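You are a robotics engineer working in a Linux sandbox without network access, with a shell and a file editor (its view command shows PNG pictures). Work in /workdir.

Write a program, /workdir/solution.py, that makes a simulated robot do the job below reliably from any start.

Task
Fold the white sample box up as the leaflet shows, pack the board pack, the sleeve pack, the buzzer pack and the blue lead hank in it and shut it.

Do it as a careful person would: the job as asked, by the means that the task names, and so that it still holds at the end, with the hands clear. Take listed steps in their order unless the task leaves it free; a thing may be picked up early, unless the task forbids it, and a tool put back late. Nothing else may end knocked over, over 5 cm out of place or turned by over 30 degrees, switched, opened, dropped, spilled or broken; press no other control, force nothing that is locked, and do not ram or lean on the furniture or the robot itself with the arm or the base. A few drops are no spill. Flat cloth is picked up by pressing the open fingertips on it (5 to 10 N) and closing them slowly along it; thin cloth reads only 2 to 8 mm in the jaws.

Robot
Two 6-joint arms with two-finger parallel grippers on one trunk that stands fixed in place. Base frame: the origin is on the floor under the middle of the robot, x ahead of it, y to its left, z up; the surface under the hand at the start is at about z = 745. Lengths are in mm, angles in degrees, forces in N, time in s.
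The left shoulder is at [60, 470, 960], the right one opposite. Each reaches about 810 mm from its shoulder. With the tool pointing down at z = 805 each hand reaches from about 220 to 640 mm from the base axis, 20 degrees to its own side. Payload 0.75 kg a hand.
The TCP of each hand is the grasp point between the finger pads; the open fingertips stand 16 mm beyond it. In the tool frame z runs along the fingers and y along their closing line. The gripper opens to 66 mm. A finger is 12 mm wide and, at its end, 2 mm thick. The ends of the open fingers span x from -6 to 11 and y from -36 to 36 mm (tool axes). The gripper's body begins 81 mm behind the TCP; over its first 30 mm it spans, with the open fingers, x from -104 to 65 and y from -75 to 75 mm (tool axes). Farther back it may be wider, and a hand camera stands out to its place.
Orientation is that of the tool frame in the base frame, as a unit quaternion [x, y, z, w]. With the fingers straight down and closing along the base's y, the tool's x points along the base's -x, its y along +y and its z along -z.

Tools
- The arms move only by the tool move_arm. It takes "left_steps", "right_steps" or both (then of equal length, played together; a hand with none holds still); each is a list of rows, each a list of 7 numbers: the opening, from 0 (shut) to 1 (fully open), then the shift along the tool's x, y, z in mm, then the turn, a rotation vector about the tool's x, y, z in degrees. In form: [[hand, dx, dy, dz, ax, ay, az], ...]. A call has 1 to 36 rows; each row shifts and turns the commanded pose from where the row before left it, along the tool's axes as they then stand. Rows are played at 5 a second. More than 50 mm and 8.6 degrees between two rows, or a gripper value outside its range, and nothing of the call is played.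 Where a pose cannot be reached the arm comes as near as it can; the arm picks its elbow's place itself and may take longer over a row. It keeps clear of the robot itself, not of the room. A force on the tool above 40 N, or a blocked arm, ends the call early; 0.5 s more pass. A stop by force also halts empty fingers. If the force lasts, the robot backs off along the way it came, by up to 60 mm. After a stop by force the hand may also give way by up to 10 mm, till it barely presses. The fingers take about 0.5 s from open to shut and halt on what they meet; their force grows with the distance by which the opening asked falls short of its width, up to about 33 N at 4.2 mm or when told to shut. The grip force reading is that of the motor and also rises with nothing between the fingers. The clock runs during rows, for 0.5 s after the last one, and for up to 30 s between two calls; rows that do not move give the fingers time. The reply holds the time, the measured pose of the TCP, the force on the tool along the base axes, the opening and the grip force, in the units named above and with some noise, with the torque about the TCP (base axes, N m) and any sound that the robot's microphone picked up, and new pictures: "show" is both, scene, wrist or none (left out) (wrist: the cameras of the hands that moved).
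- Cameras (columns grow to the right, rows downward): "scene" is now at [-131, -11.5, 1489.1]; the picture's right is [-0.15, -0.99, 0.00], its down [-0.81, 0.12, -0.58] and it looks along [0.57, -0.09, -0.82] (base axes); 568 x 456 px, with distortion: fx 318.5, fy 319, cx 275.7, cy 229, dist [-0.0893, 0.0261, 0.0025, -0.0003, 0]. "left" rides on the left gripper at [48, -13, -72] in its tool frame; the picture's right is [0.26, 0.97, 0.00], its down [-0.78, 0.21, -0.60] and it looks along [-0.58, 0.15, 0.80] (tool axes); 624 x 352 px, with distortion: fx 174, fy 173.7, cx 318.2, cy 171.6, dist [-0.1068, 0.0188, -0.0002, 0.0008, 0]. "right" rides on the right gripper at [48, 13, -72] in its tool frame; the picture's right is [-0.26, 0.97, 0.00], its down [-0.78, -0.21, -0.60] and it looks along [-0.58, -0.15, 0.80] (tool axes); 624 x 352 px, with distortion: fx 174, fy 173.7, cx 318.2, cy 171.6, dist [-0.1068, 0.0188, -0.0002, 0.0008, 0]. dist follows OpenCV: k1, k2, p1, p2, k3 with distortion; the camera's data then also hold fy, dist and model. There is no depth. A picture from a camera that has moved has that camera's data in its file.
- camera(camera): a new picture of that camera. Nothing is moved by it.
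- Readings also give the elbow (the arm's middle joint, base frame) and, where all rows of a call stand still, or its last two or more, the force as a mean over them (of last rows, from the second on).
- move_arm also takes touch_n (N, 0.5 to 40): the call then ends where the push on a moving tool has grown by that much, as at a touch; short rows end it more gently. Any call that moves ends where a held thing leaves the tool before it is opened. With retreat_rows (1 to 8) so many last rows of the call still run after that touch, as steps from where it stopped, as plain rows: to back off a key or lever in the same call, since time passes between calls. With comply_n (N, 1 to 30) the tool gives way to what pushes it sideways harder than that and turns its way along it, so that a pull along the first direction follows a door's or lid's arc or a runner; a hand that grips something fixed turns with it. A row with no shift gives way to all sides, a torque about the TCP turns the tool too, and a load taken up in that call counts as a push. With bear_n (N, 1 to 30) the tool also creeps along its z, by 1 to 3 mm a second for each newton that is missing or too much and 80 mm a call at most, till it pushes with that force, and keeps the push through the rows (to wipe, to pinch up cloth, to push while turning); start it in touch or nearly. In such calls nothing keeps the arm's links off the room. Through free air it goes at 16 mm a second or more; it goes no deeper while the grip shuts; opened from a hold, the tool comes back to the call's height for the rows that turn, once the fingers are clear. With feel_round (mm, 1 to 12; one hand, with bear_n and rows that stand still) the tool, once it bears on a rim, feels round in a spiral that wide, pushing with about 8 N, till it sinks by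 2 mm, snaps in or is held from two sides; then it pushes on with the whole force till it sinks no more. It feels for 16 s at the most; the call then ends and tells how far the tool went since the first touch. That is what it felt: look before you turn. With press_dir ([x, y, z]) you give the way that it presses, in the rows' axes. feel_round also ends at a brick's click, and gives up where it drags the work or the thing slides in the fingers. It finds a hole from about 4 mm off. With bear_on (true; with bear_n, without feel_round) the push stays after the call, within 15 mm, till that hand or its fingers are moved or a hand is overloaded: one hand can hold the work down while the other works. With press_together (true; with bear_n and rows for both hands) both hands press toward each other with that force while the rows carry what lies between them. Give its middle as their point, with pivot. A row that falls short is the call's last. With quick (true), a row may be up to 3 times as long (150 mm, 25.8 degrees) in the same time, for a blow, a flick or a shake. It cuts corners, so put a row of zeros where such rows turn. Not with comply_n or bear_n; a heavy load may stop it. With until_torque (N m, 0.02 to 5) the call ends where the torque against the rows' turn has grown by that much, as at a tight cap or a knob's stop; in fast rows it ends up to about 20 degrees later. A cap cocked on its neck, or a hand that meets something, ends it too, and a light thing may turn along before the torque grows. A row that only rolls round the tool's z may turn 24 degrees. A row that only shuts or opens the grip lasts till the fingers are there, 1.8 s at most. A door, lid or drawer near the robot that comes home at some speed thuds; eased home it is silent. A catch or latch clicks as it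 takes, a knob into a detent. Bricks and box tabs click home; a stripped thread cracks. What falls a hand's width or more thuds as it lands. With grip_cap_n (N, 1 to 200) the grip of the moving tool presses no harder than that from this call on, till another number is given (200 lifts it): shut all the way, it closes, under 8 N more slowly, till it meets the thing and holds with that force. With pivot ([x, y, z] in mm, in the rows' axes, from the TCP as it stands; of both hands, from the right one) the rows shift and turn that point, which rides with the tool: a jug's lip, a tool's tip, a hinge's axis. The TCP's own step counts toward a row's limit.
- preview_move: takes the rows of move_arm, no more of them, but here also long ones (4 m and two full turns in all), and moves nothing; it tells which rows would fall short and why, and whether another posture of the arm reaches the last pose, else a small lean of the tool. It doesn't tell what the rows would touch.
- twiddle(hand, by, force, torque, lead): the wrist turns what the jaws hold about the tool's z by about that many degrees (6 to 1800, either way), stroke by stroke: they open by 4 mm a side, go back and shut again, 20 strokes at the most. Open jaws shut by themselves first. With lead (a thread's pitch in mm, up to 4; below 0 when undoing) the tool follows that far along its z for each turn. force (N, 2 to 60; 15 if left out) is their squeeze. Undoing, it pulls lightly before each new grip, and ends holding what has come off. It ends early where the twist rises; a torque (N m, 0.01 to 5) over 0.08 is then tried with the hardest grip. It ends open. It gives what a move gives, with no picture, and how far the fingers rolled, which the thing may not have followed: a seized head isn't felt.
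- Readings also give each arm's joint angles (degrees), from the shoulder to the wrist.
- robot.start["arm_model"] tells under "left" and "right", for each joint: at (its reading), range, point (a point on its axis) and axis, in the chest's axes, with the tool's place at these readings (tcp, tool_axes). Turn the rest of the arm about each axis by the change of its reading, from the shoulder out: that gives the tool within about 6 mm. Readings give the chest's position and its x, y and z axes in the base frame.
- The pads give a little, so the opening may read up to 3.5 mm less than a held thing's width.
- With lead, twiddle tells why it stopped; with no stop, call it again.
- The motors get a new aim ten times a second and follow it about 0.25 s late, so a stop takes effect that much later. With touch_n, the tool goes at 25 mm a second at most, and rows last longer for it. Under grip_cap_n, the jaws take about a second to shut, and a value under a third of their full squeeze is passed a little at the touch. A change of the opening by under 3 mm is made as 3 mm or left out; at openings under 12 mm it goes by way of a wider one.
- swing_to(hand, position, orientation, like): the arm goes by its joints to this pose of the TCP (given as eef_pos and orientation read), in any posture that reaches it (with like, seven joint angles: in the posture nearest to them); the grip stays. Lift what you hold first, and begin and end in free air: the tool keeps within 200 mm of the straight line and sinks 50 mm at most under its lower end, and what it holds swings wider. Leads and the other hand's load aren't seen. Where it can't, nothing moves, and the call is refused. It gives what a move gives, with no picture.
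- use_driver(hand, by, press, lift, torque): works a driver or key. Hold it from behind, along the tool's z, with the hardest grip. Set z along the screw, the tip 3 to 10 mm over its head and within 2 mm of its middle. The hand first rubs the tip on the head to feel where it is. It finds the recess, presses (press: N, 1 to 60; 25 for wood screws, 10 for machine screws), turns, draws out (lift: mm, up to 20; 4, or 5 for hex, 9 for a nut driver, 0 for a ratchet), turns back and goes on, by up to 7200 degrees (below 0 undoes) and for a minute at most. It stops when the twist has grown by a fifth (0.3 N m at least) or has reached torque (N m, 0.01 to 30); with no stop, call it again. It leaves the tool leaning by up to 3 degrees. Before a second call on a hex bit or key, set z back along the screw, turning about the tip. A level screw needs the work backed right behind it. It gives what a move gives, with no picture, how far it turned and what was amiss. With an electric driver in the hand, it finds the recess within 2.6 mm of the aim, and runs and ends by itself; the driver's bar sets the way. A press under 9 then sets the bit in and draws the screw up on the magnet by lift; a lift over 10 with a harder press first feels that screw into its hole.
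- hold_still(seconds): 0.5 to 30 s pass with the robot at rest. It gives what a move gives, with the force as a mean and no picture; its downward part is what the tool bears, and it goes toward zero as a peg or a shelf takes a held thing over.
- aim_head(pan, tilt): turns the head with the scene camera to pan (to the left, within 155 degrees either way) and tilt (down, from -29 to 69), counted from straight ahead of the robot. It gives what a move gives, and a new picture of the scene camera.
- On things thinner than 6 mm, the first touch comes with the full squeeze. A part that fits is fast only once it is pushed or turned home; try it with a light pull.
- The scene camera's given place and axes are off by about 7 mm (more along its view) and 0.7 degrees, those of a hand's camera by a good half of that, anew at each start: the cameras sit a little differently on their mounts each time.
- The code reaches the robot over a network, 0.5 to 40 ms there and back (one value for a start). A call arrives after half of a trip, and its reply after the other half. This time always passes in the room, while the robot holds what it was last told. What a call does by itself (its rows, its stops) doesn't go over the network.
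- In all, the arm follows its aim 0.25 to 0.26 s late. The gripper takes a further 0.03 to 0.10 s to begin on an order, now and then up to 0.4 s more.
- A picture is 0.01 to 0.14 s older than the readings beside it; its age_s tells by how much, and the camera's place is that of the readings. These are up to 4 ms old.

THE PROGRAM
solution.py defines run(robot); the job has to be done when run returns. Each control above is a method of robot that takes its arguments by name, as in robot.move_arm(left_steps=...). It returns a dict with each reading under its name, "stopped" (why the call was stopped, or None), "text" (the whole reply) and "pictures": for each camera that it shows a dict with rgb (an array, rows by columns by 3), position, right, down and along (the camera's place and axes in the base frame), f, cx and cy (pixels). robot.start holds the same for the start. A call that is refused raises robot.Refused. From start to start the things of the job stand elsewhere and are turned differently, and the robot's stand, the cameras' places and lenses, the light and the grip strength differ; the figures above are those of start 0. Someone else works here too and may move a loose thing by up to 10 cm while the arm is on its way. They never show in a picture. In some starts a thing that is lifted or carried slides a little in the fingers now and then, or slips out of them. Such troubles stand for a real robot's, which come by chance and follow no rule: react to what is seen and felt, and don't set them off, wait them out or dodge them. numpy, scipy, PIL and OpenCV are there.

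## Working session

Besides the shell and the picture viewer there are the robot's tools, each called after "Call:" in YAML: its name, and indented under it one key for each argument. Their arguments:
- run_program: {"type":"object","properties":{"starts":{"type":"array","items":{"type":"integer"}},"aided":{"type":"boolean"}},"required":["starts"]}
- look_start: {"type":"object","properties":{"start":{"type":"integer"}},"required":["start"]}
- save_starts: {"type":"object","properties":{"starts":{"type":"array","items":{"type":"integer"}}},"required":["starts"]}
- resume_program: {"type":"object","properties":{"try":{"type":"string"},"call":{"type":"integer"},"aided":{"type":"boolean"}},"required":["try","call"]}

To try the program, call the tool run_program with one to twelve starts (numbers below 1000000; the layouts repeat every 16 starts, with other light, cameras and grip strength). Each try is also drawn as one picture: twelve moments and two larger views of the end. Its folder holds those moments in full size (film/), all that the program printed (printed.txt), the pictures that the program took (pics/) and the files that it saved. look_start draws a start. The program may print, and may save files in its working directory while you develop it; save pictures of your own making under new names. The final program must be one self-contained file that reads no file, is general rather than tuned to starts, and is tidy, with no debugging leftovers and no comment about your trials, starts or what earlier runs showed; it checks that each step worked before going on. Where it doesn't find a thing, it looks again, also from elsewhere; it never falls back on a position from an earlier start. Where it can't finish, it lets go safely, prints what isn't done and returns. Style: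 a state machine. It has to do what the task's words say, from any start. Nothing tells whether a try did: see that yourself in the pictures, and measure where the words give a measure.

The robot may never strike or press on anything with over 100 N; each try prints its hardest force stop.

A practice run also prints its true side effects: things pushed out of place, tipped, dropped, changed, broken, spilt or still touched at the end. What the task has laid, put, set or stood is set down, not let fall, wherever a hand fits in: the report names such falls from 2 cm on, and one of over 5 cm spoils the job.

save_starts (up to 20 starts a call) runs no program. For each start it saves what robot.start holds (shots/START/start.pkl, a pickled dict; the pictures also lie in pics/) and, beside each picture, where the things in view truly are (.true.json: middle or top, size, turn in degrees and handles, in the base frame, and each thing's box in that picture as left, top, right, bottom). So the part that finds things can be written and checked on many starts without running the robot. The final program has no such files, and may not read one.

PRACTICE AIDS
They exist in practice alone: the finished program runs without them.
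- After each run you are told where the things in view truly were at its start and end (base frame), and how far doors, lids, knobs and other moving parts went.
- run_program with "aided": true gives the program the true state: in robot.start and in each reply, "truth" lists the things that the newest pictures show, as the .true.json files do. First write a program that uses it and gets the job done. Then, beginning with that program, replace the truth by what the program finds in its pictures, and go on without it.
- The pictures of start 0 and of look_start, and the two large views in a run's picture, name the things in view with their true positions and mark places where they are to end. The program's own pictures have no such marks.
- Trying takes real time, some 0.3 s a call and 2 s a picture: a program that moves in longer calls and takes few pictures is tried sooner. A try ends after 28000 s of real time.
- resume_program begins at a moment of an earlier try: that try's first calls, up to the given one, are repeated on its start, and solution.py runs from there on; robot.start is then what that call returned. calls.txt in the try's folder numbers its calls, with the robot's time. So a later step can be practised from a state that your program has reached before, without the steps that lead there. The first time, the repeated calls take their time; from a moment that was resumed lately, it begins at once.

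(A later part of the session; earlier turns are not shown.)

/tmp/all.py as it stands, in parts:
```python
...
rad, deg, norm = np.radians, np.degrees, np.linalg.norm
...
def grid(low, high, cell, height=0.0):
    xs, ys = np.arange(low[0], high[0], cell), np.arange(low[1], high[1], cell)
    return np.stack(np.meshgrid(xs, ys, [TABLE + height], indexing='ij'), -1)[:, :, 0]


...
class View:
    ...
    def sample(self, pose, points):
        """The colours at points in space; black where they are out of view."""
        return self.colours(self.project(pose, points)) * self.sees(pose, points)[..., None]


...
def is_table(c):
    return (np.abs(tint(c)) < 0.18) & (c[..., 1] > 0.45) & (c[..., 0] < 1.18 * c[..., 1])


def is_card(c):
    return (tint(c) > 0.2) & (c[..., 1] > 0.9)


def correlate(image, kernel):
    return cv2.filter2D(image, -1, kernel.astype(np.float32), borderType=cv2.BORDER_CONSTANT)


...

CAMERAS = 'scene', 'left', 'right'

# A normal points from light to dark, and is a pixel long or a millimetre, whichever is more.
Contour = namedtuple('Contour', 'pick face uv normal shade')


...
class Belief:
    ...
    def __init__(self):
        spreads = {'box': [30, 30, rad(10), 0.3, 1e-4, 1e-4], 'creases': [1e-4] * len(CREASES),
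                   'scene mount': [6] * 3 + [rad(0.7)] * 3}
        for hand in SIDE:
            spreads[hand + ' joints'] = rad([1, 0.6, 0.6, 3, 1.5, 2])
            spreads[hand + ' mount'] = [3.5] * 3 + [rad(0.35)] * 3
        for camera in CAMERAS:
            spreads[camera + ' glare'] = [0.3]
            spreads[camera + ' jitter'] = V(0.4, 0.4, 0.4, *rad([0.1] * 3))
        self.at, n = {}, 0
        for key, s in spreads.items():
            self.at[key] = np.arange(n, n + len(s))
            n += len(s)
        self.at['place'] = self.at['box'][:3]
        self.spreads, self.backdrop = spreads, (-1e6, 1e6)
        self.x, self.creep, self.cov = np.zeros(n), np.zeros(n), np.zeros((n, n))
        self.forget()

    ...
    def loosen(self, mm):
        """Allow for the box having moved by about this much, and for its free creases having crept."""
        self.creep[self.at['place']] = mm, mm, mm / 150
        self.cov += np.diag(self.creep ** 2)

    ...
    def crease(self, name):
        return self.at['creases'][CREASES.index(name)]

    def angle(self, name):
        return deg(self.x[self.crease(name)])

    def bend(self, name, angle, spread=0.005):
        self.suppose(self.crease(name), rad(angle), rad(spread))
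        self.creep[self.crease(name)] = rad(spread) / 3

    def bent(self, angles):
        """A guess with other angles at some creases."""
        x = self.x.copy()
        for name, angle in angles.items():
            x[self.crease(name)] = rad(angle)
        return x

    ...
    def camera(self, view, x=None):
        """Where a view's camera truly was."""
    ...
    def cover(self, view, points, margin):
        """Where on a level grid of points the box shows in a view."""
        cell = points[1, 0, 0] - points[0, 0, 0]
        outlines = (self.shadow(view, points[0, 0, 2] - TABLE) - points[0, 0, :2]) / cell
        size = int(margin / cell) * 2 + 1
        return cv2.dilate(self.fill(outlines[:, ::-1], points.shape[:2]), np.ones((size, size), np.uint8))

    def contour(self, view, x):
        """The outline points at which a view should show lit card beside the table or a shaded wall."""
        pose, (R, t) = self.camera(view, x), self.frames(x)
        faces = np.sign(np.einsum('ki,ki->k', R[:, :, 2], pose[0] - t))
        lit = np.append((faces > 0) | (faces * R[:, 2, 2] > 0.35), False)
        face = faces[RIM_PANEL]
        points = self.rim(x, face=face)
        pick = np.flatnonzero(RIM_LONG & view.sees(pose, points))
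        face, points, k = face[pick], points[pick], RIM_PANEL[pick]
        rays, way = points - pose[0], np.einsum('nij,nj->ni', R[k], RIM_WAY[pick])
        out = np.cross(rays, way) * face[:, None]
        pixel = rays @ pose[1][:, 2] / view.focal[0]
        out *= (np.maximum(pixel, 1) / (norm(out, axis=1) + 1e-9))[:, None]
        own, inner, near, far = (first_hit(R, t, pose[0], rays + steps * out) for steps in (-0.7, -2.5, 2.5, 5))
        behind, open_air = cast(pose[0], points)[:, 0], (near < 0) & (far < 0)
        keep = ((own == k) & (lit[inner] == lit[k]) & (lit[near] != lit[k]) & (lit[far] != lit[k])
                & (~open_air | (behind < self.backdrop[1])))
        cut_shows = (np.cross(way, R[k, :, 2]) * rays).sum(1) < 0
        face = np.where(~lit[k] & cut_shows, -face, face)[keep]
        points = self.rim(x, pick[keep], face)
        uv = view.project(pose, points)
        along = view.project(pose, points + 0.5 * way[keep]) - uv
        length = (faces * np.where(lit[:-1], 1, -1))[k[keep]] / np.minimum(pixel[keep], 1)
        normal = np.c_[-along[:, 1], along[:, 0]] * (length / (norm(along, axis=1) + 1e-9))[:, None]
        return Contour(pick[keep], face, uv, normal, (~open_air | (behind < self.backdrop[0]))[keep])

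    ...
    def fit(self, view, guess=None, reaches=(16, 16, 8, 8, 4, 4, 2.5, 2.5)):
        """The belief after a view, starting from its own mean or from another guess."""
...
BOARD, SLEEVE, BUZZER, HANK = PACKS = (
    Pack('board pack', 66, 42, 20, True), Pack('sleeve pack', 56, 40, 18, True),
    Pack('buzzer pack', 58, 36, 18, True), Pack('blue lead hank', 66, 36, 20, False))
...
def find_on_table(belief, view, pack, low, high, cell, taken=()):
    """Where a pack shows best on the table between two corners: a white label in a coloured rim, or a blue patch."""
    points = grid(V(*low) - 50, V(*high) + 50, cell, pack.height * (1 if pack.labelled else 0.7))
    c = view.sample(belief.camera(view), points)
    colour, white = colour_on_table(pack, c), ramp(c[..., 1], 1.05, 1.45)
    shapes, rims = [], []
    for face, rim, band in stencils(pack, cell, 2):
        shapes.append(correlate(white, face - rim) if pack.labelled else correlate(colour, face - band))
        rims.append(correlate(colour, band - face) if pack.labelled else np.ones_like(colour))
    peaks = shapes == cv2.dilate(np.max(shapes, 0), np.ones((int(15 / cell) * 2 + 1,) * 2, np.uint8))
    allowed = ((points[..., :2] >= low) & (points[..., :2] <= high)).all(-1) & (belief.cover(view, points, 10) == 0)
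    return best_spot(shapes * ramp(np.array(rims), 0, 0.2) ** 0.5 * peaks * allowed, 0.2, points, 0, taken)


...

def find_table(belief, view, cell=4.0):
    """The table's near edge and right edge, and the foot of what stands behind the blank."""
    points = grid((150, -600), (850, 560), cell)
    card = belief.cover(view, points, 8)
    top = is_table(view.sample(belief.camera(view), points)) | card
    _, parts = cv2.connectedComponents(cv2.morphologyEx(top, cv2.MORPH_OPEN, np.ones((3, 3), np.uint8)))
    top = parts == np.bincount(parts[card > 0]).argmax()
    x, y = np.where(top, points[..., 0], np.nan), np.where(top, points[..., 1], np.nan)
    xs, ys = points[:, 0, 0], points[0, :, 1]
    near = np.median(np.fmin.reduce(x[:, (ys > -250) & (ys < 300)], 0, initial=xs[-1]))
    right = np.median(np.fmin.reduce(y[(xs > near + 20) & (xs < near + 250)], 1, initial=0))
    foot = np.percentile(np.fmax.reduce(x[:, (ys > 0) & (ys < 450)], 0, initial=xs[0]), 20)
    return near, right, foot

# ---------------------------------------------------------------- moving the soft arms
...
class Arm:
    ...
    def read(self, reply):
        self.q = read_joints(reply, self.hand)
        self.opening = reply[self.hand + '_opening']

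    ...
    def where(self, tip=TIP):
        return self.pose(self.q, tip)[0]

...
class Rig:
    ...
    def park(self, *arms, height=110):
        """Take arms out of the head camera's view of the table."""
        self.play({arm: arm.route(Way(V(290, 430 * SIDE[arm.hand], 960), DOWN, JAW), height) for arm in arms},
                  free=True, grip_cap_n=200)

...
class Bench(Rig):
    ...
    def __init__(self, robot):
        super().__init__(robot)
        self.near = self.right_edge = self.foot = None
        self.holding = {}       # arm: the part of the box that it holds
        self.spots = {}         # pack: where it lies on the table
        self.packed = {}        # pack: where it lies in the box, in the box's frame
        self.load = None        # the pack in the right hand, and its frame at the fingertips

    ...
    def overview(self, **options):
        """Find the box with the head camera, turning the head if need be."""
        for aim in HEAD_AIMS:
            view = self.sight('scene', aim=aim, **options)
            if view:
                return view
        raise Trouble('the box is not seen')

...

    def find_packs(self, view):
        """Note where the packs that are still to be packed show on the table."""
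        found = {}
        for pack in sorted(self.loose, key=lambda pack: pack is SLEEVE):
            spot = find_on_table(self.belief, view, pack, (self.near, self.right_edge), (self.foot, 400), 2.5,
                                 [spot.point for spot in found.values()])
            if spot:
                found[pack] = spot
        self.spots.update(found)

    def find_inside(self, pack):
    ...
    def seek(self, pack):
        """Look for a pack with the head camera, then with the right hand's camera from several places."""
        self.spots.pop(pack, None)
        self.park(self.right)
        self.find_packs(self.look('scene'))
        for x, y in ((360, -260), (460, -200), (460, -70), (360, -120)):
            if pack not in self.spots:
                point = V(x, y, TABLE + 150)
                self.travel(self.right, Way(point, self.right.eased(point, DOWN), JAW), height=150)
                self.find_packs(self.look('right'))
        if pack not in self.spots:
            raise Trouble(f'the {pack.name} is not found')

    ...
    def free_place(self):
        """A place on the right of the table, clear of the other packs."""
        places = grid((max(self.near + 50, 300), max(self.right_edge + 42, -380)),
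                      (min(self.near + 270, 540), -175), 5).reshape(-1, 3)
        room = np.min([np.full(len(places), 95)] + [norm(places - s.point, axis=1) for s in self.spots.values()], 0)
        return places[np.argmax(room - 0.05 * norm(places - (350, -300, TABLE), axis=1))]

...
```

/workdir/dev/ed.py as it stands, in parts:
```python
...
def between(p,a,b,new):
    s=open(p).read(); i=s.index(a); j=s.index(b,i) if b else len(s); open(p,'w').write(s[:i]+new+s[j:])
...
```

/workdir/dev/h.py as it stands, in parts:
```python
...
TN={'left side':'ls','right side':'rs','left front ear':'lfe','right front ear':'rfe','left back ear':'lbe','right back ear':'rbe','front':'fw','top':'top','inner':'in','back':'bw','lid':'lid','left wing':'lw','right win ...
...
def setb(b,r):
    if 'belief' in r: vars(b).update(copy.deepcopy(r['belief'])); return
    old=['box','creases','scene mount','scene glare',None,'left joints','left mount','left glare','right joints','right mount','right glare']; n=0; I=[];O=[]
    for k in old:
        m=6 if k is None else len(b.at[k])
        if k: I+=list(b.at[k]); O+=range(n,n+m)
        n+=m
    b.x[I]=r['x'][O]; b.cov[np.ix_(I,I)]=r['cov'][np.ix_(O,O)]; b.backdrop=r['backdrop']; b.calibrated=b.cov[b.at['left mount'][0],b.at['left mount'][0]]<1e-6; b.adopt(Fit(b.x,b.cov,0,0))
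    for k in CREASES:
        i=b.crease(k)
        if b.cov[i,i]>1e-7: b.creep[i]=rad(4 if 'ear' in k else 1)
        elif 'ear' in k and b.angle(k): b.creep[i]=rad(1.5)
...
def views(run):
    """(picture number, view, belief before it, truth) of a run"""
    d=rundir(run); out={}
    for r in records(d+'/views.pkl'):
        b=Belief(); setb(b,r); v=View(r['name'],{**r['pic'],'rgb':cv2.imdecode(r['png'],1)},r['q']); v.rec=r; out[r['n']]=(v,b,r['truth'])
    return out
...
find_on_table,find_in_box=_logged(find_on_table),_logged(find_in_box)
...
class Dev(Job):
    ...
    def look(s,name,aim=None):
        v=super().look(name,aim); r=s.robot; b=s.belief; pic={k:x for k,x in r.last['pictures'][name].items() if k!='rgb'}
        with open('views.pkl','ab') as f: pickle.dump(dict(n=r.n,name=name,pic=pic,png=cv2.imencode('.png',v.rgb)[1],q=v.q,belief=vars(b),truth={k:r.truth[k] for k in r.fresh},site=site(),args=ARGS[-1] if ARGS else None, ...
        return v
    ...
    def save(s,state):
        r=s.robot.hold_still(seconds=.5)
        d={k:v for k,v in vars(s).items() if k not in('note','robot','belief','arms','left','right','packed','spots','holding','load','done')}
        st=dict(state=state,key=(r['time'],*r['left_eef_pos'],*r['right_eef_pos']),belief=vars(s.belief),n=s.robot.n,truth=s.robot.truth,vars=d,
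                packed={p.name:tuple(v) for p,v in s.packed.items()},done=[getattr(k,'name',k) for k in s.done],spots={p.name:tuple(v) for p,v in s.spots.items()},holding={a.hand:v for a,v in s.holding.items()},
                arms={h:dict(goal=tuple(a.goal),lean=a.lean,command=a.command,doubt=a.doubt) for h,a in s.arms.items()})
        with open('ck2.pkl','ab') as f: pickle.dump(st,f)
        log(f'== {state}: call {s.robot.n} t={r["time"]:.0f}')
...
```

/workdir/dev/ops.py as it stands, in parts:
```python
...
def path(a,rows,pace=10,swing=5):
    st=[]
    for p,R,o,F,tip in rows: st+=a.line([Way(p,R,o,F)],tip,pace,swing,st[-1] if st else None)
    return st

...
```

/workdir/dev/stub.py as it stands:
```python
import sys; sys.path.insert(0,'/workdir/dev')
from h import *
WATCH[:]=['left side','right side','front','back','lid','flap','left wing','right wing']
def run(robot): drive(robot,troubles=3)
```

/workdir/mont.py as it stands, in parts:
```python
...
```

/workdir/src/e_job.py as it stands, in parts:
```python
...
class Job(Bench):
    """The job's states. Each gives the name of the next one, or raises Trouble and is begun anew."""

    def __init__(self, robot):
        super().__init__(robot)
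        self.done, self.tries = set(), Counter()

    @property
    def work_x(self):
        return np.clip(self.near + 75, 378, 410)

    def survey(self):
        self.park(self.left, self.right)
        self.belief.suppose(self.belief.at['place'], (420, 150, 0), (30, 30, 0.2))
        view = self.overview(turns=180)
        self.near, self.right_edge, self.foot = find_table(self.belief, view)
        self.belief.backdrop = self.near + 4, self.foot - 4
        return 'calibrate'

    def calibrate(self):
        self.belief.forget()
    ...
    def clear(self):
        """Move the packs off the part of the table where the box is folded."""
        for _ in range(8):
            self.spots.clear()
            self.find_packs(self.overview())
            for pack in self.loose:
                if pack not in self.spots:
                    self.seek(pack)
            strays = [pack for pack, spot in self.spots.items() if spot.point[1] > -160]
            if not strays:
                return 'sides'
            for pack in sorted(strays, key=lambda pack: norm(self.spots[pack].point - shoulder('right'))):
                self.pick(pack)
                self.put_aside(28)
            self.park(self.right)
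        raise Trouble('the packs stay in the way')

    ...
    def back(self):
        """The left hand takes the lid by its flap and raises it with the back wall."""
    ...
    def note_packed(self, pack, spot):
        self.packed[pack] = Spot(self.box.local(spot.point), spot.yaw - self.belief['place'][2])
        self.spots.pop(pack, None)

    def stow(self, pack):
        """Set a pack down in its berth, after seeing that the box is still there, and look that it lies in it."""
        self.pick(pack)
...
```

View /tmp/o.png

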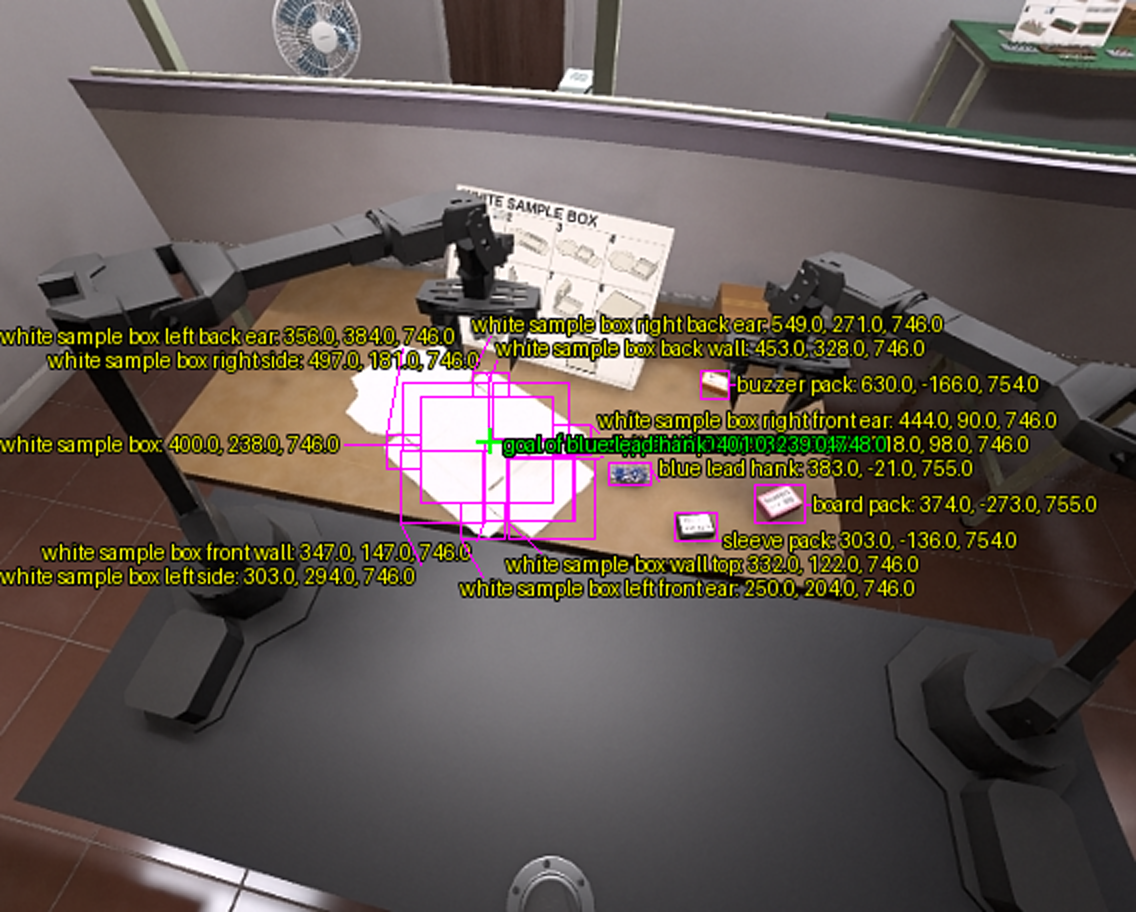

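```bash
cd /workdir && cp dev/stub.py /tmp/stub.py && cat > dev/pk.py <<'E'
# scores of the table detector at the true places and elsewhere, over whole-table searches
import sys; sys.path.insert(0,'/workdir/dev')
from h import *
import h
TB=[(194,-448,554),(234,-324,618),(282,-316,670),(334,-368,715),(242,-368,610),(194,-432,574),(294,-324,670),(290,-480,666),(230,-424,626),(242,-432,626),(274,-336,650),(210,-408,590),(238,-376,605),(338,-320,722),(214,-392,554),(238,-440,600)]
def keep(scores,least,points,base,taken): keep.s=(np.max(scores,0),points)
h._best=lambda *a:keep(*a)
far=int(sys.argv[1])
for d in sorted(sum((glob.glob(f'/workdir/runs/{r}*') for r in sys.argv[2:]),[])):
    if not os.path.exists(d+'/views.pkl'): continue
    l=int(d.split('start')[1])%16; near,right,foot=TB[l]; n=0
    for k,(v,b,t) in views(d).items():
        s=v.rec['site']
        if not s.startswith(('clear','seek')): continue
        n+=1
        if n>7: break
        out=[]
        for p in PACKS:
            h.find_on_table(b,v,p,(near,right),(foot+far,400),2.5); S,P=keep.s
            T=v.rec['all']; tr=T[p.name]['centre'][:2] if p.name in T else (0,0)
            mine=norm(P[...,:2]-tr,axis=-1)<20
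            oth=np.all([norm(P[...,:2]-T[q.name]['centre'][:2],axis=-1)>33 for q in PACKS if q.name in T],0)
            F=S*oth; i=np.unravel_index(F.argmax(),F.shape)
            out.append(f"{(S*mine).max():.2f}/{F.max():.2f}"+(f"@{P[i][0]:.0f},{P[i][1]:.0f}" if F.max()>.12 else ''))
        print(os.path.basename(d),k,v.name,*out)
E
python3 dev/pk.py 110 054 055
```

```text
054_start0 29 scene 0.56/0.01 0.61/0.04 0.43/0.02 0.60/0.13@196,-148
054_start0 62 scene 0.59/0.00 0.71/0.03 0.60/0.01 0.62/0.14@196,-130
054_start1 29 scene 0.49/0.01 0.83/0.10 0.47/0.05 0.51/0.09
054_start1 71 scene 0.72/0.00 0.82/0.11 0.49/0.06 0.57/0.09
054_start3 29 scene 0.61/0.00 0.55/0.03 0.40/0.05 0.43/0.05
054_start3 53 scene 0.66/0.00 0.56/0.03 0.31/0.05 0.49/0.06
054_start4 29 scene 0.62/0.01 0.72/0.09 0.21/0.02 0.56/0.09
054_start4 31 scene 0.63/0.01 0.72/0.09 0.21/0.02 0.57/0.09
054_start4 33 right -0.00/0.11 0.00/0.38@654,10 0.00/0.01 0.59/0.14@680,37
054_start4 35 right 0.00/0.00 0.00/0.06 0.64/0.03 -0.00/0.06
054_start4 45 scene 0.66/0.01 0.72/0.09 0.22/0.02 0.56/0.09
054_start4 74 scene 0.77/0.00 0.60/0.10 0.36/0.01 0.57/0.09
054_start4 330 scene -0.00/0.01 -0.00/0.10 -0.00/0.00 0.00/0.09
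054_start5 29 scene 0.60/0.00 0.84/0.08 0.53/0.08 0.59/0.13@194,-430
054_start5 40 scene 0.61/0.00 0.84/0.08 0.41/0.09 0.59/0.13@196,-30
054_start6 29 scene 0.72/0.01 0.60/0.08 0.57/0.07 0.46/0.08
054_start6 62 scene 0.74/0.00 0.74/0.08 0.51/0.07 0.53/0.09
054_start7 29 scene 0.72/0.01 0.70/0.10 0.56/0.12@728,-120 0.57/0.11
054_start7 40 scene 0.72/0.01 0.70/0.10 0.51/0.12 0.58/0.11
054_start8 29 scene 0.57/0.01 0.77/0.05 0.45/0.07 0.43/0.07
054_start8 56 scene 0.61/0.01 0.78/0.05 0.64/0.06 0.43/0.07
054_start8 67 scene 0.72/0.00 0.79/0.07 0.66/0.06 0.44/0.08
055_start10 29 scene 0.58/0.00 0.75/0.11 0.23/0.03 0.52/0.09
055_start10 75 scene 0.73/0.00 0.73/0.11 0.25/0.02 0.49/0.09
055_start11 29 scene 0.58/0.00 0.71/0.04 0.22/0.03 0.42/0.09
055_start11 62 scene 0.64/0.00 0.71/0.06 0.09/0.01 0.49/0.09
055_start11 64 scene 0.65/0.00 0.70/0.05 0.08/0.01 0.49/0.09
055_start11 66 right 0.77/0.05 0.64/0.45@660,27 0.47/0.00 0.62/0.05
055_start12 29 scene 0.76/0.01 0.68/0.02 0.70/0.02 0.52/0.07
055_start12 31 scene 0.77/0.02 0.67/0.02 0.70/0.02 0.52/0.07
055_start12 33 right 0.63/0.00 0.36/0.06 0.78/0.01 0.56/0.01
055_start12 35 right 0.71/0.01 -0.00/0.42@658,234 0.76/0.00 0.00/0.04
055_start12 37 right 0.65/0.07 -0.00/0.48@633,306 0.51/0.08 0.25/0.03
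055_start12 39 right 0.79/0.03 0.48/0.25@623,-8 0.55/0.04 0.55/0.10
055_start12 51 scene 0.76/0.01 0.67/0.02 0.70/0.02 0.52/0.07
055_start13 29 scene 0.51/0.00 0.49/0.08 0.38/0.04 0.51/0.04
055_start13 66 scene 0.58/0.00 0.54/0.05 0.25/0.04 0.47/0.04
055_start14 29 scene 0.56/0.01 0.65/0.06 0.47/0.11 0.53/0.10
055_start14 49 scene 0.68/0.01 0.67/0.06 0.42/0.11 0.54/0.10
055_start15 29 scene 0.68/0.00 0.54/0.07 0.23/0.03 0.45/0.08
055_start15 58 scene 0.76/0.00 0.53/0.07 0.65/0.03 0.47/0.08
055_start19 29 scene 0.64/0.00 0.71/0.08 0.74/0.12 0.52/0.08
055_start19 53 scene 0.76/0.00 0.71/0.07 0.74/0.11 0.56/0.08
055_start2 29 scene 0.64/0.00 0.52/0.07 0.31/0.01 0.51/0.04
055_start2 62 scene 0.71/0.00 0.56/0.08 0.31/0.02 0.47/0.04
055_start20 29 scene 0.67/0.00 0.63/0.07 0.23/0.03 0.55/0.08
055_start20 48 scene 0.69/0.00 0.63/0.08 0.39/0.03 0.55/0.08
055_start20 68 scene 0.70/0.00 0.68/0.08 0.61/0.02 0.55/0.08
055_start21 29 scene 0.55/0.00 0.78/0.07 0.48/0.04 0.57/0.13@199,-50
055_start21 40 scene 0.57/0.00 0.79/0.08 0.32/0.05 0.58/0.13@199,-34
055_start22 29 scene 0.60/0.00 0.57/0.06 0.17/0.01 0.43/0.08
055_start22 31 scene 0.60/0.00 0.56/0.07 0.16/0.02 0.43/0.08
055_start22 33 right 0.55/0.21@652,18 0.82/0.47@659,21 0.62/0.00 0.04/0.11
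055_start22 66 scene 0.66/0.00 0.78/0.07 0.30/0.02 0.47/0.09
055_start9 29 scene 0.49/0.01 0.60/0.06 0.57/0.10 0.48/0.08
055_start9 40 scene 0.50/0.00 0.61/0.07 0.58/0.10 0.58/0.09
```

```bash
cd /workdir && cat dev/ed.py && cat > dev/pk2.py <<'E'
# share of table round true packs and round false peaks
import sys; sys.path.insert(0,'/workdir/dev')
from h import *
import h
from pk_tb import TB
def keep(scores,least,points,base,taken): keep.s=(np.max(scores,0),points)
h._best=lambda *a:keep(*a)
TR=[];FA=[]
for d in sorted(sum((glob.glob(f'/workdir/runs/{r}*') for r in sys.argv[1:]),[])):
    if not os.path.exists(d+'/views.pkl'): continue
    l=int(d.split('start')[1])%16; near,right,foot=TB[l]; n=0
    for k,(v,b,t) in views(d).items():
        s=v.rec['site']
        if not s.startswith(('clear','seek','find_again')): continue
        if s.startswith('find_again') and k>75: continue
        n+=1
        if n>12: break
        for p in PACKS:
            h.find_on_table(b,v,p,(near,right),(foot+110,400),2.5); S,P=keep.s
            c=v.sample(b.camera(v),P); reach=np.arange(-24,25)*2.5; r=np.hypot(*np.meshgrid(reach,reach)); ring=((r>42)&(r<58))*1.
            sh=correlate(is_table(c).astype(np.float32),ring/ring.sum())
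            T=v.rec['all']; tr=T[p.name]['centre'][:2] if p.name in T else (0,0)
            mine=norm(P[...,:2]-tr,axis=-1)<20
            oth=np.all([norm(P[...,:2]-T[q.name]['centre'][:2],axis=-1)>33 for q in PACKS if q.name in T],0)
            i=np.unravel_index((S*mine).argmax(),S.shape)
            if S[i]*mine[i]>.2: TR.append((sh[i],S[i],os.path.basename(d),k,v.name,p.name))
            F=S*oth
            for i in zip(*np.nonzero(F>.17)): FA.append((sh[i],S[i],os.path.basename(d),k,v.name,p.name,P[i][:2]))
print(len(TR),len(FA))
for t in sorted(TR,key=lambda t:t[0])[:14]: print('T %.2f %.2f'%t[:2],*t[2:])
seen=set()
for t in sorted(FA,key=lambda t:-t[0]):
    if t[2:6] not in seen and len(seen)<25: print('F %.2f %.2f'%t[:2],*t[2:]); seen.add(t[2:6])
E
grep "^TB" dev/pk.py > dev/pk_tb.py; python3 dev/pk2.py 054 055
```

```text
def sub(p,*pairs):
    s=open(p).read()
    for a,b in pairs:
        assert s.count(a)==1,(s.count(a),a)
        s=s.replace(a,b)
    open(p,'w').write(s)
def between(p,a,b,new):
    s=open(p).read(); i=s.index(a); j=s.index(b,i) if b else len(s); open(p,'w').write(s[:i]+new+s[j:])
A,B,C,D,E,Z=('/workdir/src/'+n for n in ('a_base.py','b_model.py','c_motion.py','d_bench.py','e_job.py','z_run.py'))
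301 169
T 0.12 0.35 055_start15 31 right blue lead hank
T 0.36 0.35 055_start13 57 right blue lead hank
T 0.48 0.29 055_start9 31 right sleeve pack
T 0.49 0.49 055_start10 53 right buzzer pack
T 0.49 0.59 055_start2 53 right board pack
T 0.49 0.69 055_start11 53 right board pack
T 0.50 0.78 055_start13 44 right sleeve pack
T 0.52 0.24 055_start12 55 right sleeve pack
T 0.52 0.35 055_start20 31 right blue lead hank
T 0.53 0.36 055_start12 33 right sleeve pack
T 0.54 0.48 055_start10 31 right buzzer pack
T 0.54 0.32 055_start15 31 right board pack
T 0.54 0.62 055_start22 33 right buzzer pack
T 0.54 0.25 055_start12 59 right blue lead hank
F 0.73 0.31 055_start10 66 right sleeve pack [554. -76.]
F 0.67 0.28 055_start10 53 right sleeve pack [ 599.  -128.5]
F 0.67 0.23 055_start22 57 right sleeve pack [ 596.5 -124. ]
F 0.63 0.19 055_start12 37 right sleeve pack [523.  59.]
F 0.63 0.23 055_start12 59 right sleeve pack [528.   66.5]
F 0.63 0.32 055_start15 49 right sleeve pack [ 623. -100.]
F 0.62 0.22 054_start4 336 right sleeve pack [529.5  87. ]
F 0.62 0.22 055_start11 49 right sleeve pack [612.5 -43. ]
F 0.60 0.19 055_start10 40 right sleeve pack [581.5 186.5]
F 0.58 0.17 055_start2 40 right sleeve pack [689.5 134. ]
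F 0.58 0.28 055_start20 40 right sleeve pack [539.5  19.5]
F 0.56 0.25 055_start19 44 right sleeve pack [769.  57.]
F 0.56 0.19 055_start14 31 right sleeve pack [601.5  75.5]
F 0.55 0.22 055_start19 40 right sleeve pack [771.5  57. ]
F 0.55 0.25 055_start11 31 right sleeve pack [612.5 -28. ]
F 0.54 0.29 055_start20 46 right sleeve pack [542.  22.]
F 0.54 0.23 055_start2 49 right buzzer pack [ 672. -171.]
F 0.53 0.34 055_start2 31 right sleeve pack [697.  136.5]
F 0.50 0.47 055_start9 31 right sleeve pack [ 649.5 -142. ]
F 0.49 0.24 055_start2 49 right sleeve pack [679.5  71.5]
F 0.46 0.29 055_start10 62 right sleeve pack [684.   4.]
F 0.45 0.28 055_start20 50 right sleeve pack [624.5 389.5]
F 0.44 0.31 055_start12 57 right sleeve pack [585.5  61.5]
F 0.43 0.31 055_start12 35 right sleeve pack [585.5  61.5]
F 0.41 0.27 055_start13 44 right sleeve pack [743.  172.5]
```

```bash
cd /workdir && cat > dev/tb.py <<'E'
import sys; sys.path.insert(0,'/workdir/dev')
from h import *
ims=[]
for d in sorted(glob.glob('/workdir/runs/054*')+glob.glob('/workdir/runs/055*')):
    l=int(d.split('start')[1])
    if l>15 or not os.path.exists(d+'/views.pkl'): continue
    W=views(d); v,b,t=W[2]; b=W[4][1]; cell=4.
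    points = grid((150, -600), (850, 560), cell)
    card = b.cover(v, points, 8); c=v.sample(b.camera(v), points)
    top = is_table(c) | card
    _, parts = cv2.connectedComponents(cv2.morphologyEx(top, cv2.MORPH_OPEN, np.ones((3, 3), np.uint8)))
    top = parts == np.bincount(parts[card > 0]).argmax()
    im=(np.clip(c*[160,130,95],0,255)[...,::-1]).astype(np.uint8).copy()
    e=cv2.morphologyEx(top.astype(np.uint8),cv2.MORPH_GRADIENT,np.ones((2,2),np.uint8))>0; im[e]=(0,255,0)
    T=find_table(b,v); im[int((T[2]-150)/4)]=(0,0,255)
    if len(T)>3: im[:,int((T[3]+600)/4)]=(255,0,0)
    im=im[::-1,::-1].copy(); cv2.putText(im,str(l),(5,15),0,.5,(0,255,255)); ims.append(im); print(l,T)
ims+= [ims[0]*0]*(-len(ims)%4)
cv2.imwrite('/tmp/o.png',np.vstack([np.hstack(ims[i:i+4]) for i in range(0,len(ims),4)]))
E
python3 dev/tb.py
```

```text
0 (np.float64(202.0), np.float64(-456.0), np.float64(558.0))
1 (np.float64(234.0), np.float64(-324.0), np.float64(618.0))
3 (np.float64(326.0), np.float64(-368.0), np.float64(706.0))
4 (np.float64(238.0), np.float64(-372.0), np.float64(594.0))
5 (np.float64(194.0), np.float64(-432.0), np.float64(582.0))
6 (np.float64(298.0), np.float64(-324.0), np.float64(670.0))
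7 (np.float64(294.0), np.float64(-484.0), np.float64(674.8))
8 (np.float64(226.0), np.float64(-408.0), np.float64(622.0))
10 (np.float64(290.0), np.float64(-336.0), np.float64(674.0))
11 (np.float64(218.0), np.float64(-408.0), np.float64(602.0))
12 (np.float64(234.0), np.float64(-368.0), np.float64(594.0))
13 (np.float64(338.0), np.float64(-316.0), np.float64(722.0))
14 (np.float64(226.0), np.float64(-392.0), np.float64(578.0))
15 (np.float64(234.0), np.float64(-436.0), np.float64(578.8))
2 (np.float64(286.0), np.float64(-312.0), np.float64(706.0))
9 (np.float64(242.0), np.float64(-432.0), np.float64(630.0))
```

View /tmp/o.png

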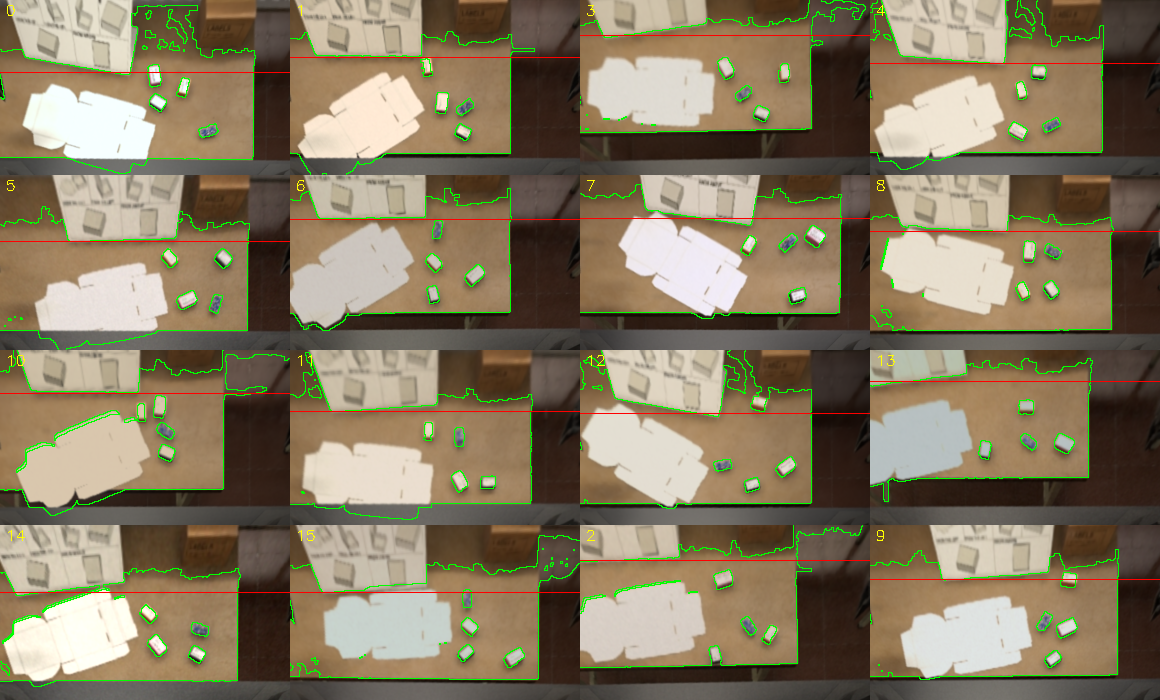

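```bash
cd /workdir && python3 - <<'E'
import sys; sys.path.insert(0,'dev'); from ed import *
between(B,'def find_table(',None,'''def find_table(belief, view, cell=4.0):
    """The table's edges, and where the leaflet stands behind the blank."""
    points = grid((150, -600), (900, 560), cell)
    c, card = view.sample(belief.camera(view), points), belief.cover(view, points, 8)
    _, parts = cv2.connectedComponents(cv2.morphologyEx(is_table(c) | card, cv2.MORPH_OPEN, np.ones((3, 3), np.uint8)))
    top = parts == np.bincount(parts[card > 0]).argmax()
    x, y = np.where(top, points[..., 0], np.nan), np.where(top, points[..., 1], np.nan)
    xs, ys = points[:, 0, 0], points[0, :, 1]
    near = np.median(np.fmin.reduce(x[:, (ys > -250) & (ys < 300)], 0, initial=xs[-1]))
    right = np.median(np.fmin.reduce(y[(xs > near + 20) & (xs < near + 250)], 1, initial=0))
    foot = np.percentile(np.fmax.reduce(x[:, (ys > 0) & (ys < 450)], 0, initial=xs[0]), 20)
    leaflet = is_card(c[np.abs(xs - min(foot + 110, 850)) < 40]).mean(0) > 0.7
    return Table(near, right, foot, ys[leaflet].min(initial=300))
''')
sub(B,("CAMERAS = 'scene', 'left', 'right'\n","CAMERAS = 'scene', 'left', 'right'\n\n# The table's near and right edges; the foot and the right end of the leaflet that stands at its back.\nTable = namedtuple('Table', 'near right foot end')\n"),
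("self.spreads, self.backdrop = spreads, (-1e6, 1e6)","self.spreads, self.table = spreads, Table(-1e6, -1e6, 1e6, 1e6)"),
("(behind < self.backdrop[1])","(behind < self.table.foot - 4)"),
("(behind < self.backdrop[0])","(behind < self.table.near + 4)"),
("""    allowed = ((points[..., :2] >= low) & (points[..., :2] <= high)).all(-1) & (belief.cover(view, points, 10) == 0)
""","""    allowed = (((points[..., :2] >= low) & (points[..., :2] <= high)).all(-1) & (belief.cover(view, points, 10) == 0)
               & ((points[..., 0] < belief.table.foot) | (points[..., 1] < belief.table.end - 35)))
"""))
sub(D,("        self.near = self.right_edge = self.foot = None\n",""),
("""    @property
    def loose(self):""","""    @property
    def table(self):
        return self.belief.table

    @property
    def loose(self):"""),
("""    def find_packs(self, view):
        \"\"\"Note where the packs that are still to be packed show on the table.\"\"\"
        found = {}
        for pack in sorted(self.loose, key=lambda pack: pack is SLEEVE):
            spot = find_on_table(self.belief, view, pack, (self.near, self.right_edge), (self.foot, 400), 2.5,
                                 [spot.point for spot in found.values()])
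            if spot:
                found[pack] = spot
        self.spots.update(found)
""","""    def find_packs(self, view, packs):
        \"\"\"Note where some packs show on the table.\"\"\"
        near, right, foot, _ = self.table
        for pack in sorted(packs, key=lambda pack: pack is SLEEVE):
            taken = [spot.point for other, spot in self.spots.items() if other is not pack]
            spot = find_on_table(self.belief, view, pack, (near, right), (foot + 90, 400), 2.5, taken)
            if spot:
                self.spots[pack] = spot
"""),
("""        self.spots.pop(pack, None)
        self.park(self.right)
        self.find_packs(self.look('scene'))
""","""        self.spots.pop(pack, None)
        self.park(self.right)
        self.find_packs(self.look('scene'), self.loose)
"""),
("self.find_packs(self.look('right'))","self.find_packs(self.look('right'), [pack])"),
("""        places = grid((max(self.near + 50, 300), max(self.right_edge + 42, -380)),
                      (min(self.near + 270, 540), -175), 5).reshape(-1, 3)
""","""        near, right, _, _ = self.table
        places = grid((max(near + 50, 300), max(right + 42, -380)), (min(near + 270, 540), -175), 5).reshape(-1, 3)
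"""))
sub(E,("""        view = self.overview(turns=180)
        self.near, self.right_edge, self.foot = find_table(self.belief, view)
        self.belief.backdrop = self.near + 4, self.foot - 4
""","""        self.belief.table = find_table(self.belief, self.overview(turns=180))
"""),("self.find_packs(self.overview())","self.find_packs(self.overview(), PACKS)"))
s=open(E).read().replace('self.near','self.table.near').replace('self.foot','self.table.foot'); open(E,'w').write(s)
sub('/workdir/dev/h.py',("    if 'belief' in r: vars(b).update(copy.deepcopy(r['belief'])); return\n","""    if 'belief' in r:
        d=copy.deepcopy(r['belief']); vars(b).update(d)
        if 'backdrop' in d: b.table=Table(d['backdrop'][0]-4,r.get('vars',{}).get('right_edge',-400),d['backdrop'][1]+4,-100); del b.backdrop
        else: b.table=Table(*d['table'])
        return
"""),("belief=vars(b),","belief={**vars(b),'table':tuple(b.table)},"),("belief=vars(s.belief),","belief={**vars(s.belief),'table':tuple(s.belief.table)},"))
E
grep -n "table\.\(near\|foot\)" src/e_job.py; sed -i 's/(850, 560)/(900, 560)/' dev/tb.py; python3 dev/tb.py | cut -c1-140 | sed 's/np.float64//g'; sed -n 50,90p dev/dryrun.py
```

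```text
113:        return np.clip(self.table.near + 75, 378, 410)
125:        x = np.clip(x, 340, self.table.foot - 200)
173:        return self.table.foot - 77 - x if s > 0 else x - max(247, self.table.near - 50)
183:                x = max(self.table.near + 85, 392) if s > 0 else max(self.table.near + 75, min(385, self.table.foot - 215))
0 Table(near=(202.0), right=(-456.0), foot=(558.0), end=(20.0))
1 Table(near=(234.0), right=(-324.0), foot=(618.0), end=(32.0))
3 Table(near=(326.0), right=(-368.0), foot=(706.0), end=(60.0))
4 Table(near=(238.0), right=(-372.0), foot=(594.0), end=(16.0))
5 Table(near=(194.0), right=(-432.0), foot=(582.0), end=(-156.0))
6 Table(near=(298.0), right=(-324.0), foot=(670.0), end=(16.0))
7 Table(near=(294.0), right=(-484.0), foot=(674.8), end=(-148.0))
8 Table(near=(226.0), right=(-408.0), foot=(622.0), end=(4.0))
10 Table(near=(290.0), right=(-336.0), foot=(674.0), end=(0.0))
11 Table(near=(218.0), right=(-408.0), foot=(602.0), end=(-32.0))
12 Table(near=(234.0), right=(-368.0), foot=(594.0), end=(-16.0))
13 Table(near=(338.0), right=(-316.0), foot=(722.0), end=(184.0))
14 Table(near=(226.0), right=(-392.0), foot=(578.0), end=(68.0))
15 Table(near=(234.0), right=(-436.0), foot=(578.8), end=(16.0))
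2 Table(near=(286.0), right=(-312.0), foot=(706.0), end=(168.0))
9 Table(near=(242.0), right=(-432.0), foot=(630.0), end=(-164.0))
TB=[(194,-448,554),(234,-324,618),(282,-316,670),(334,-368,715),(242,-368,610),(194,-432,574),(294,-324,670),(290,-480,666),(230,-424,626),(242,-432,626),(274,-336,650),(210,-408,590),(238,-376,605),(338,-320,722),(214,-392,554),(238,-440,600)]
class FakeRobot:
    Refused=KeyError
    def __init__(s,l): s.start=pickle.load(open(f'/workdir/shots/{l}/start.pkl','rb'))
    def __getattr__(s,k): return lambda **a:{}
class Any(float):
    """an opening that passes every check"""
    def __lt__(s,o): return True
    def __gt__(s,o): return True
class Dry(Job):
    def __init__(s,l):
        super().__init__(FakeRobot(l)); s.T={}; s.l=l; s.leaf=TB[l][2]; s.rows=0; s.strokes=0
        for c in ('left','right','scene'): s.T.update({t['name']:t for t in json.load(open(f'/workdir/shots/{l}/pics/000_{c}.true.json'))['things']})
        s.true={p:Spot(V(*s.T[p.name]['centre'][:2],TABLE),rad(s.T[p.name]['yaw'])) for p in s.loose}
        h.find_table=lambda *a:TB[l]; h.find_on_table=h.find_in_box=lambda b,v,p,*a,**k:s.true[p]
        s.belief.fit=lambda v,g=None:Fit(s.belief.x,s.belief.cov,100,0); s.first=True
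    def take(s,r): pass
    def look(s,n):
        if VERB=='2' and n!='scene': print('   ',n,deg(s.arms[n].q).round())
        return True
    def wait(s,t): s.rows+=5*t
    def sight(s,camera,moved=0,guesses=({},),turns=0,aim=None):
        if s.first: t=s.T['white sample box']; s.belief.x[:3]=*t['centre'][:2],rad(t['yaw']); s.first=False
        g=dict(guesses[0])
        for k in guesses[-1]:
            if k.endswith('side') and len(guesses)==6: g[k]=(0,15,32)[s.strokes%3]; s.strokes+=1
        s.belief.x[:]=s.belief.bent(g); return True
    def play(s,plans,**k):
        c=clearances(s,plans) if CHECK else {}; s.rows+=max(map(len,plans.values()))+2.5; w=site()
        if c: print('  ',w,c)
        for a,st in plans.items():
            a.goal=st[-1]; a.q=a.goal.q; a.opening=min(66,2*abs(a.goal.tip[1])) or a.goal.opening or 2
        if 'grip_cap_n' in k and w.startswith('grasp'): s.right.opening=s.cur.width
        if w.startswith(('hover','set_down')): s.right.opening=s.cur.width
        if w.startswith('roll') and not a.goal.opening: s.right.opening=8.3
        s.heard+='click'
    def grip(s,arm,low,high,what,rows=5,**o): super().grip(arm,-1,99,what,rows,**o); arm.opening=(low+high)/2
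    def raise_side(s,k): p=super().raise_side(k); VERB and print('   side',k,p.lean,p.most); return p
    def fold_ear(s,a,e): VERB and print('   ear',a,e); super().fold_ear(a,e)
    def pick(s,p): s.cur=p; return super().pick(p)
    def drag(s,p): super().drag(p); s.true[p]=s.spots[p]
```

```bash
cd /workdir && sed -i 's/h.find_table=lambda \*a:TB\[l\]/h.find_table=lambda *a:Table(*TB[l],-50)/' dev/dryrun.py && cat > dev/gs.py <<'E'
# replays the looks of one site, with the evidence for each guess
import sys; sys.path.insert(0,'/workdir/dev')
from h import *
name=sys.argv[1]
for d in sorted(sum((glob.glob(f'/workdir/runs/{r}*') for r in sys.argv[2:]),[])):
    if not os.path.exists(d+'/views.pkl'): continue
    for k,(v,b,t) in views(d).items():
        a=v.rec['args']
        if not v.rec['site'].startswith(name) or not a or 'guesses' not in a: continue
        G=a['guesses']; names=sorted(set().union(*G))
        b.loosen((3 if v.rec['held'] else 6) if a.get('moved') is None else a['moved'])
        for n in names: b.bend(n,b.angle(n),7)
        fits=[b.fit(v,b.bent(g)) for g in G]; T=v.rec['all']
        best=max(fits, key=lambda fit: fit.merit + 12 * (fit is fits[0]))
        print(os.path.basename(d)[2:].replace('_start',':'),k,v.name[0],v.rec['site'].split(':')[1],*[f"{TN[n]}={T[n]['now']:.0f}" for n in names],*[('*' if f is best else '')+'/'.join(f"{deg(f.x[b.crease(n)]):.0f}" for n in names)+f"({f.good},{f.bad})" for f in fits])
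E
python3 dev/gs.py fold_ear 054 055 > /tmp/ears.txt; awk '{print $4}' /tmp/ears.txt | sort | uniq -c; grep " lbe=[89]" /tmp/ears.txt; grep " lfe=[89]" /tmp/ears.txt | head -8;  grep " rfe=[89]" /tmp/ears.txt | head -8;  grep " rbe=[89]" /tmp/ears.txt | head -8
```

```text
     32 1343
     32 1353
     47 1379
     48 1389
4:0 164 l 1353 lbe=86 *87(166,5) 45(167,1) -20(166,1)
4:1 156 l 1353 lbe=86 *87(210,1) 45(205,1) -20(210,1)
4:3 138 l 1353 lbe=86 *87(189,4) 45(189,4) -20(179,4)
4:4 159 l 1353 lbe=86 *87(202,0) 45(200,0) -20(199,0)
4:5 130 l 1353 lbe=85 *87(215,4) 45(215,4) -20(216,3)
4:6 147 l 1353 lbe=86 *87(221,2) 45(220,1) -20(218,1)
4:7 125 l 1353 lbe=86 *87(171,2) 45(169,2) -20(169,2)
4:8 158 l 1353 lbe=86 *87(181,1) 45(181,1) -20(177,1)
5:10 166 l 1389 lbe=86 *87(211,3) 45(208,3) -20(209,3)
5:11 157 l 1389 lbe=85 *87(215,1) 45(215,1) -21(212,1)
5:13 151 l 1389 lbe=86 *87(202,11) 45(202,11) -21(198,13)
5:14 134 l 1389 lbe=85 *87(184,0) 45(185,0) -21(186,0)
5:15 149 l 1389 lbe=86 *87(227,1) 45(226,1) -21(226,1)
5:19 138 l 1389 lbe=87 *87(173,2) 45(173,2) -21(175,2)
5:2 147 l 1389 lbe=87 *87(124,5) 45(125,5) -20(121,5)
5:20 198 l 1389 lbe=86 *87(171,2) 45(172,2) -20(173,1)
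5:21 153 l 1389 lbe=85 *87(212,5) 45(206,6) -20(202,6)
5:22 169 l 1389 lbe=86 *87(210,1) 45(206,1) -20(208,1)
5:9 131 l 1389 lbe=86 87(190,9) *45(191,1) -20(190,1)
5:9 149 l 1379 lbe=86 *45(114,4) 30(114,5) 60(117,4) 88(119,3)
5:9 155 l 1389 lbe=86 87(193,36) *45(196,28) -20(195,28)
5:9 173 l 1379 lbe=86 *45(108,5) 30(105,6) 60(107,5) 88(105,4)
5:9 179 l 1389 lbe=87 87(186,10) *45(191,1) -20(190,1)
5:9 197 l 1379 lbe=87 *45(114,4) 30(114,4) 60(114,3) 88(115,2)
5:9 203 l 1389 lbe=86 *87(193,5) 45(193,1) -20(191,1)
4:0 180 l 1353 lfe=86 *90(123,18) 45(120,17) -20(126,17)
4:1 172 l 1353 lfe=84 *90(167,10) 46(167,10) -20(173,10)
4:3 154 l 1353 lfe=85 *88(164,3) 46(157,2) -20(155,3)
4:4 175 l 1353 lfe=85 *90(177,7) 45(170,7) -20(178,6)
4:5 146 l 1353 lfe=85 *90(163,18) 45(160,18) -20(167,16)
4:6 163 l 1353 lfe=86 *91(187,3) 45(179,3) -20(184,3)
4:7 141 l 1353 lfe=85 *88(153,7) 45(148,7) -20(150,8)
4:8 174 l 1353 lfe=84 *90(148,23) 45(149,23) -20(153,23)
4:0 172 l 1353 rfe=88 *89(93,5) 45(93,7) -20(92,5)
4:1 164 l 1353 rfe=88 *89(102,4) 45(96,5) -20(97,5)
4:3 146 l 1353 rfe=88 *88(106,3) 45(100,7) -20(99,5)
4:4 167 l 1353 rfe=89 *93(100,2) 46(96,4) -20(94,5)
4:5 138 l 1353 rfe=88 *89(89,4) 44(84,6) -20(82,4)
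4:6 155 l 1353 rfe=88 *89(100,3) 45(94,3) -20(92,3)
4:7 133 l 1353 rfe=88 *91(83,6) 45(78,9) -20(80,7)
4:8 166 l 1353 rfe=88 *91(105,4) 45(105,5) -20(104,4)
4:0 156 l 1353 rbe=88 *86(93,5) 45(89,12) -20(93,18)
4:1 148 l 1353 rbe=88 *88(128,4) 45(119,11) -20(126,13)
4:3 130 l 1353 rbe=88 *89(114,3) 45(104,10) -20(107,13)
4:4 151 l 1353 rbe=88 *87(119,9) 45(108,15) -20(117,17)
4:5 122 l 1353 rbe=88 *88(124,9) 45(119,15) -20(120,18)
4:6 139 l 1353 rbe=88 *87(131,4) 45(123,9) -20(125,12)
4:7 117 l 1353 rbe=88 *87(103,7) 45(94,13) -20(96,16)
4:8 150 l 1353 rbe=88 *88(118,8) 45(113,14) -20(113,18)
```

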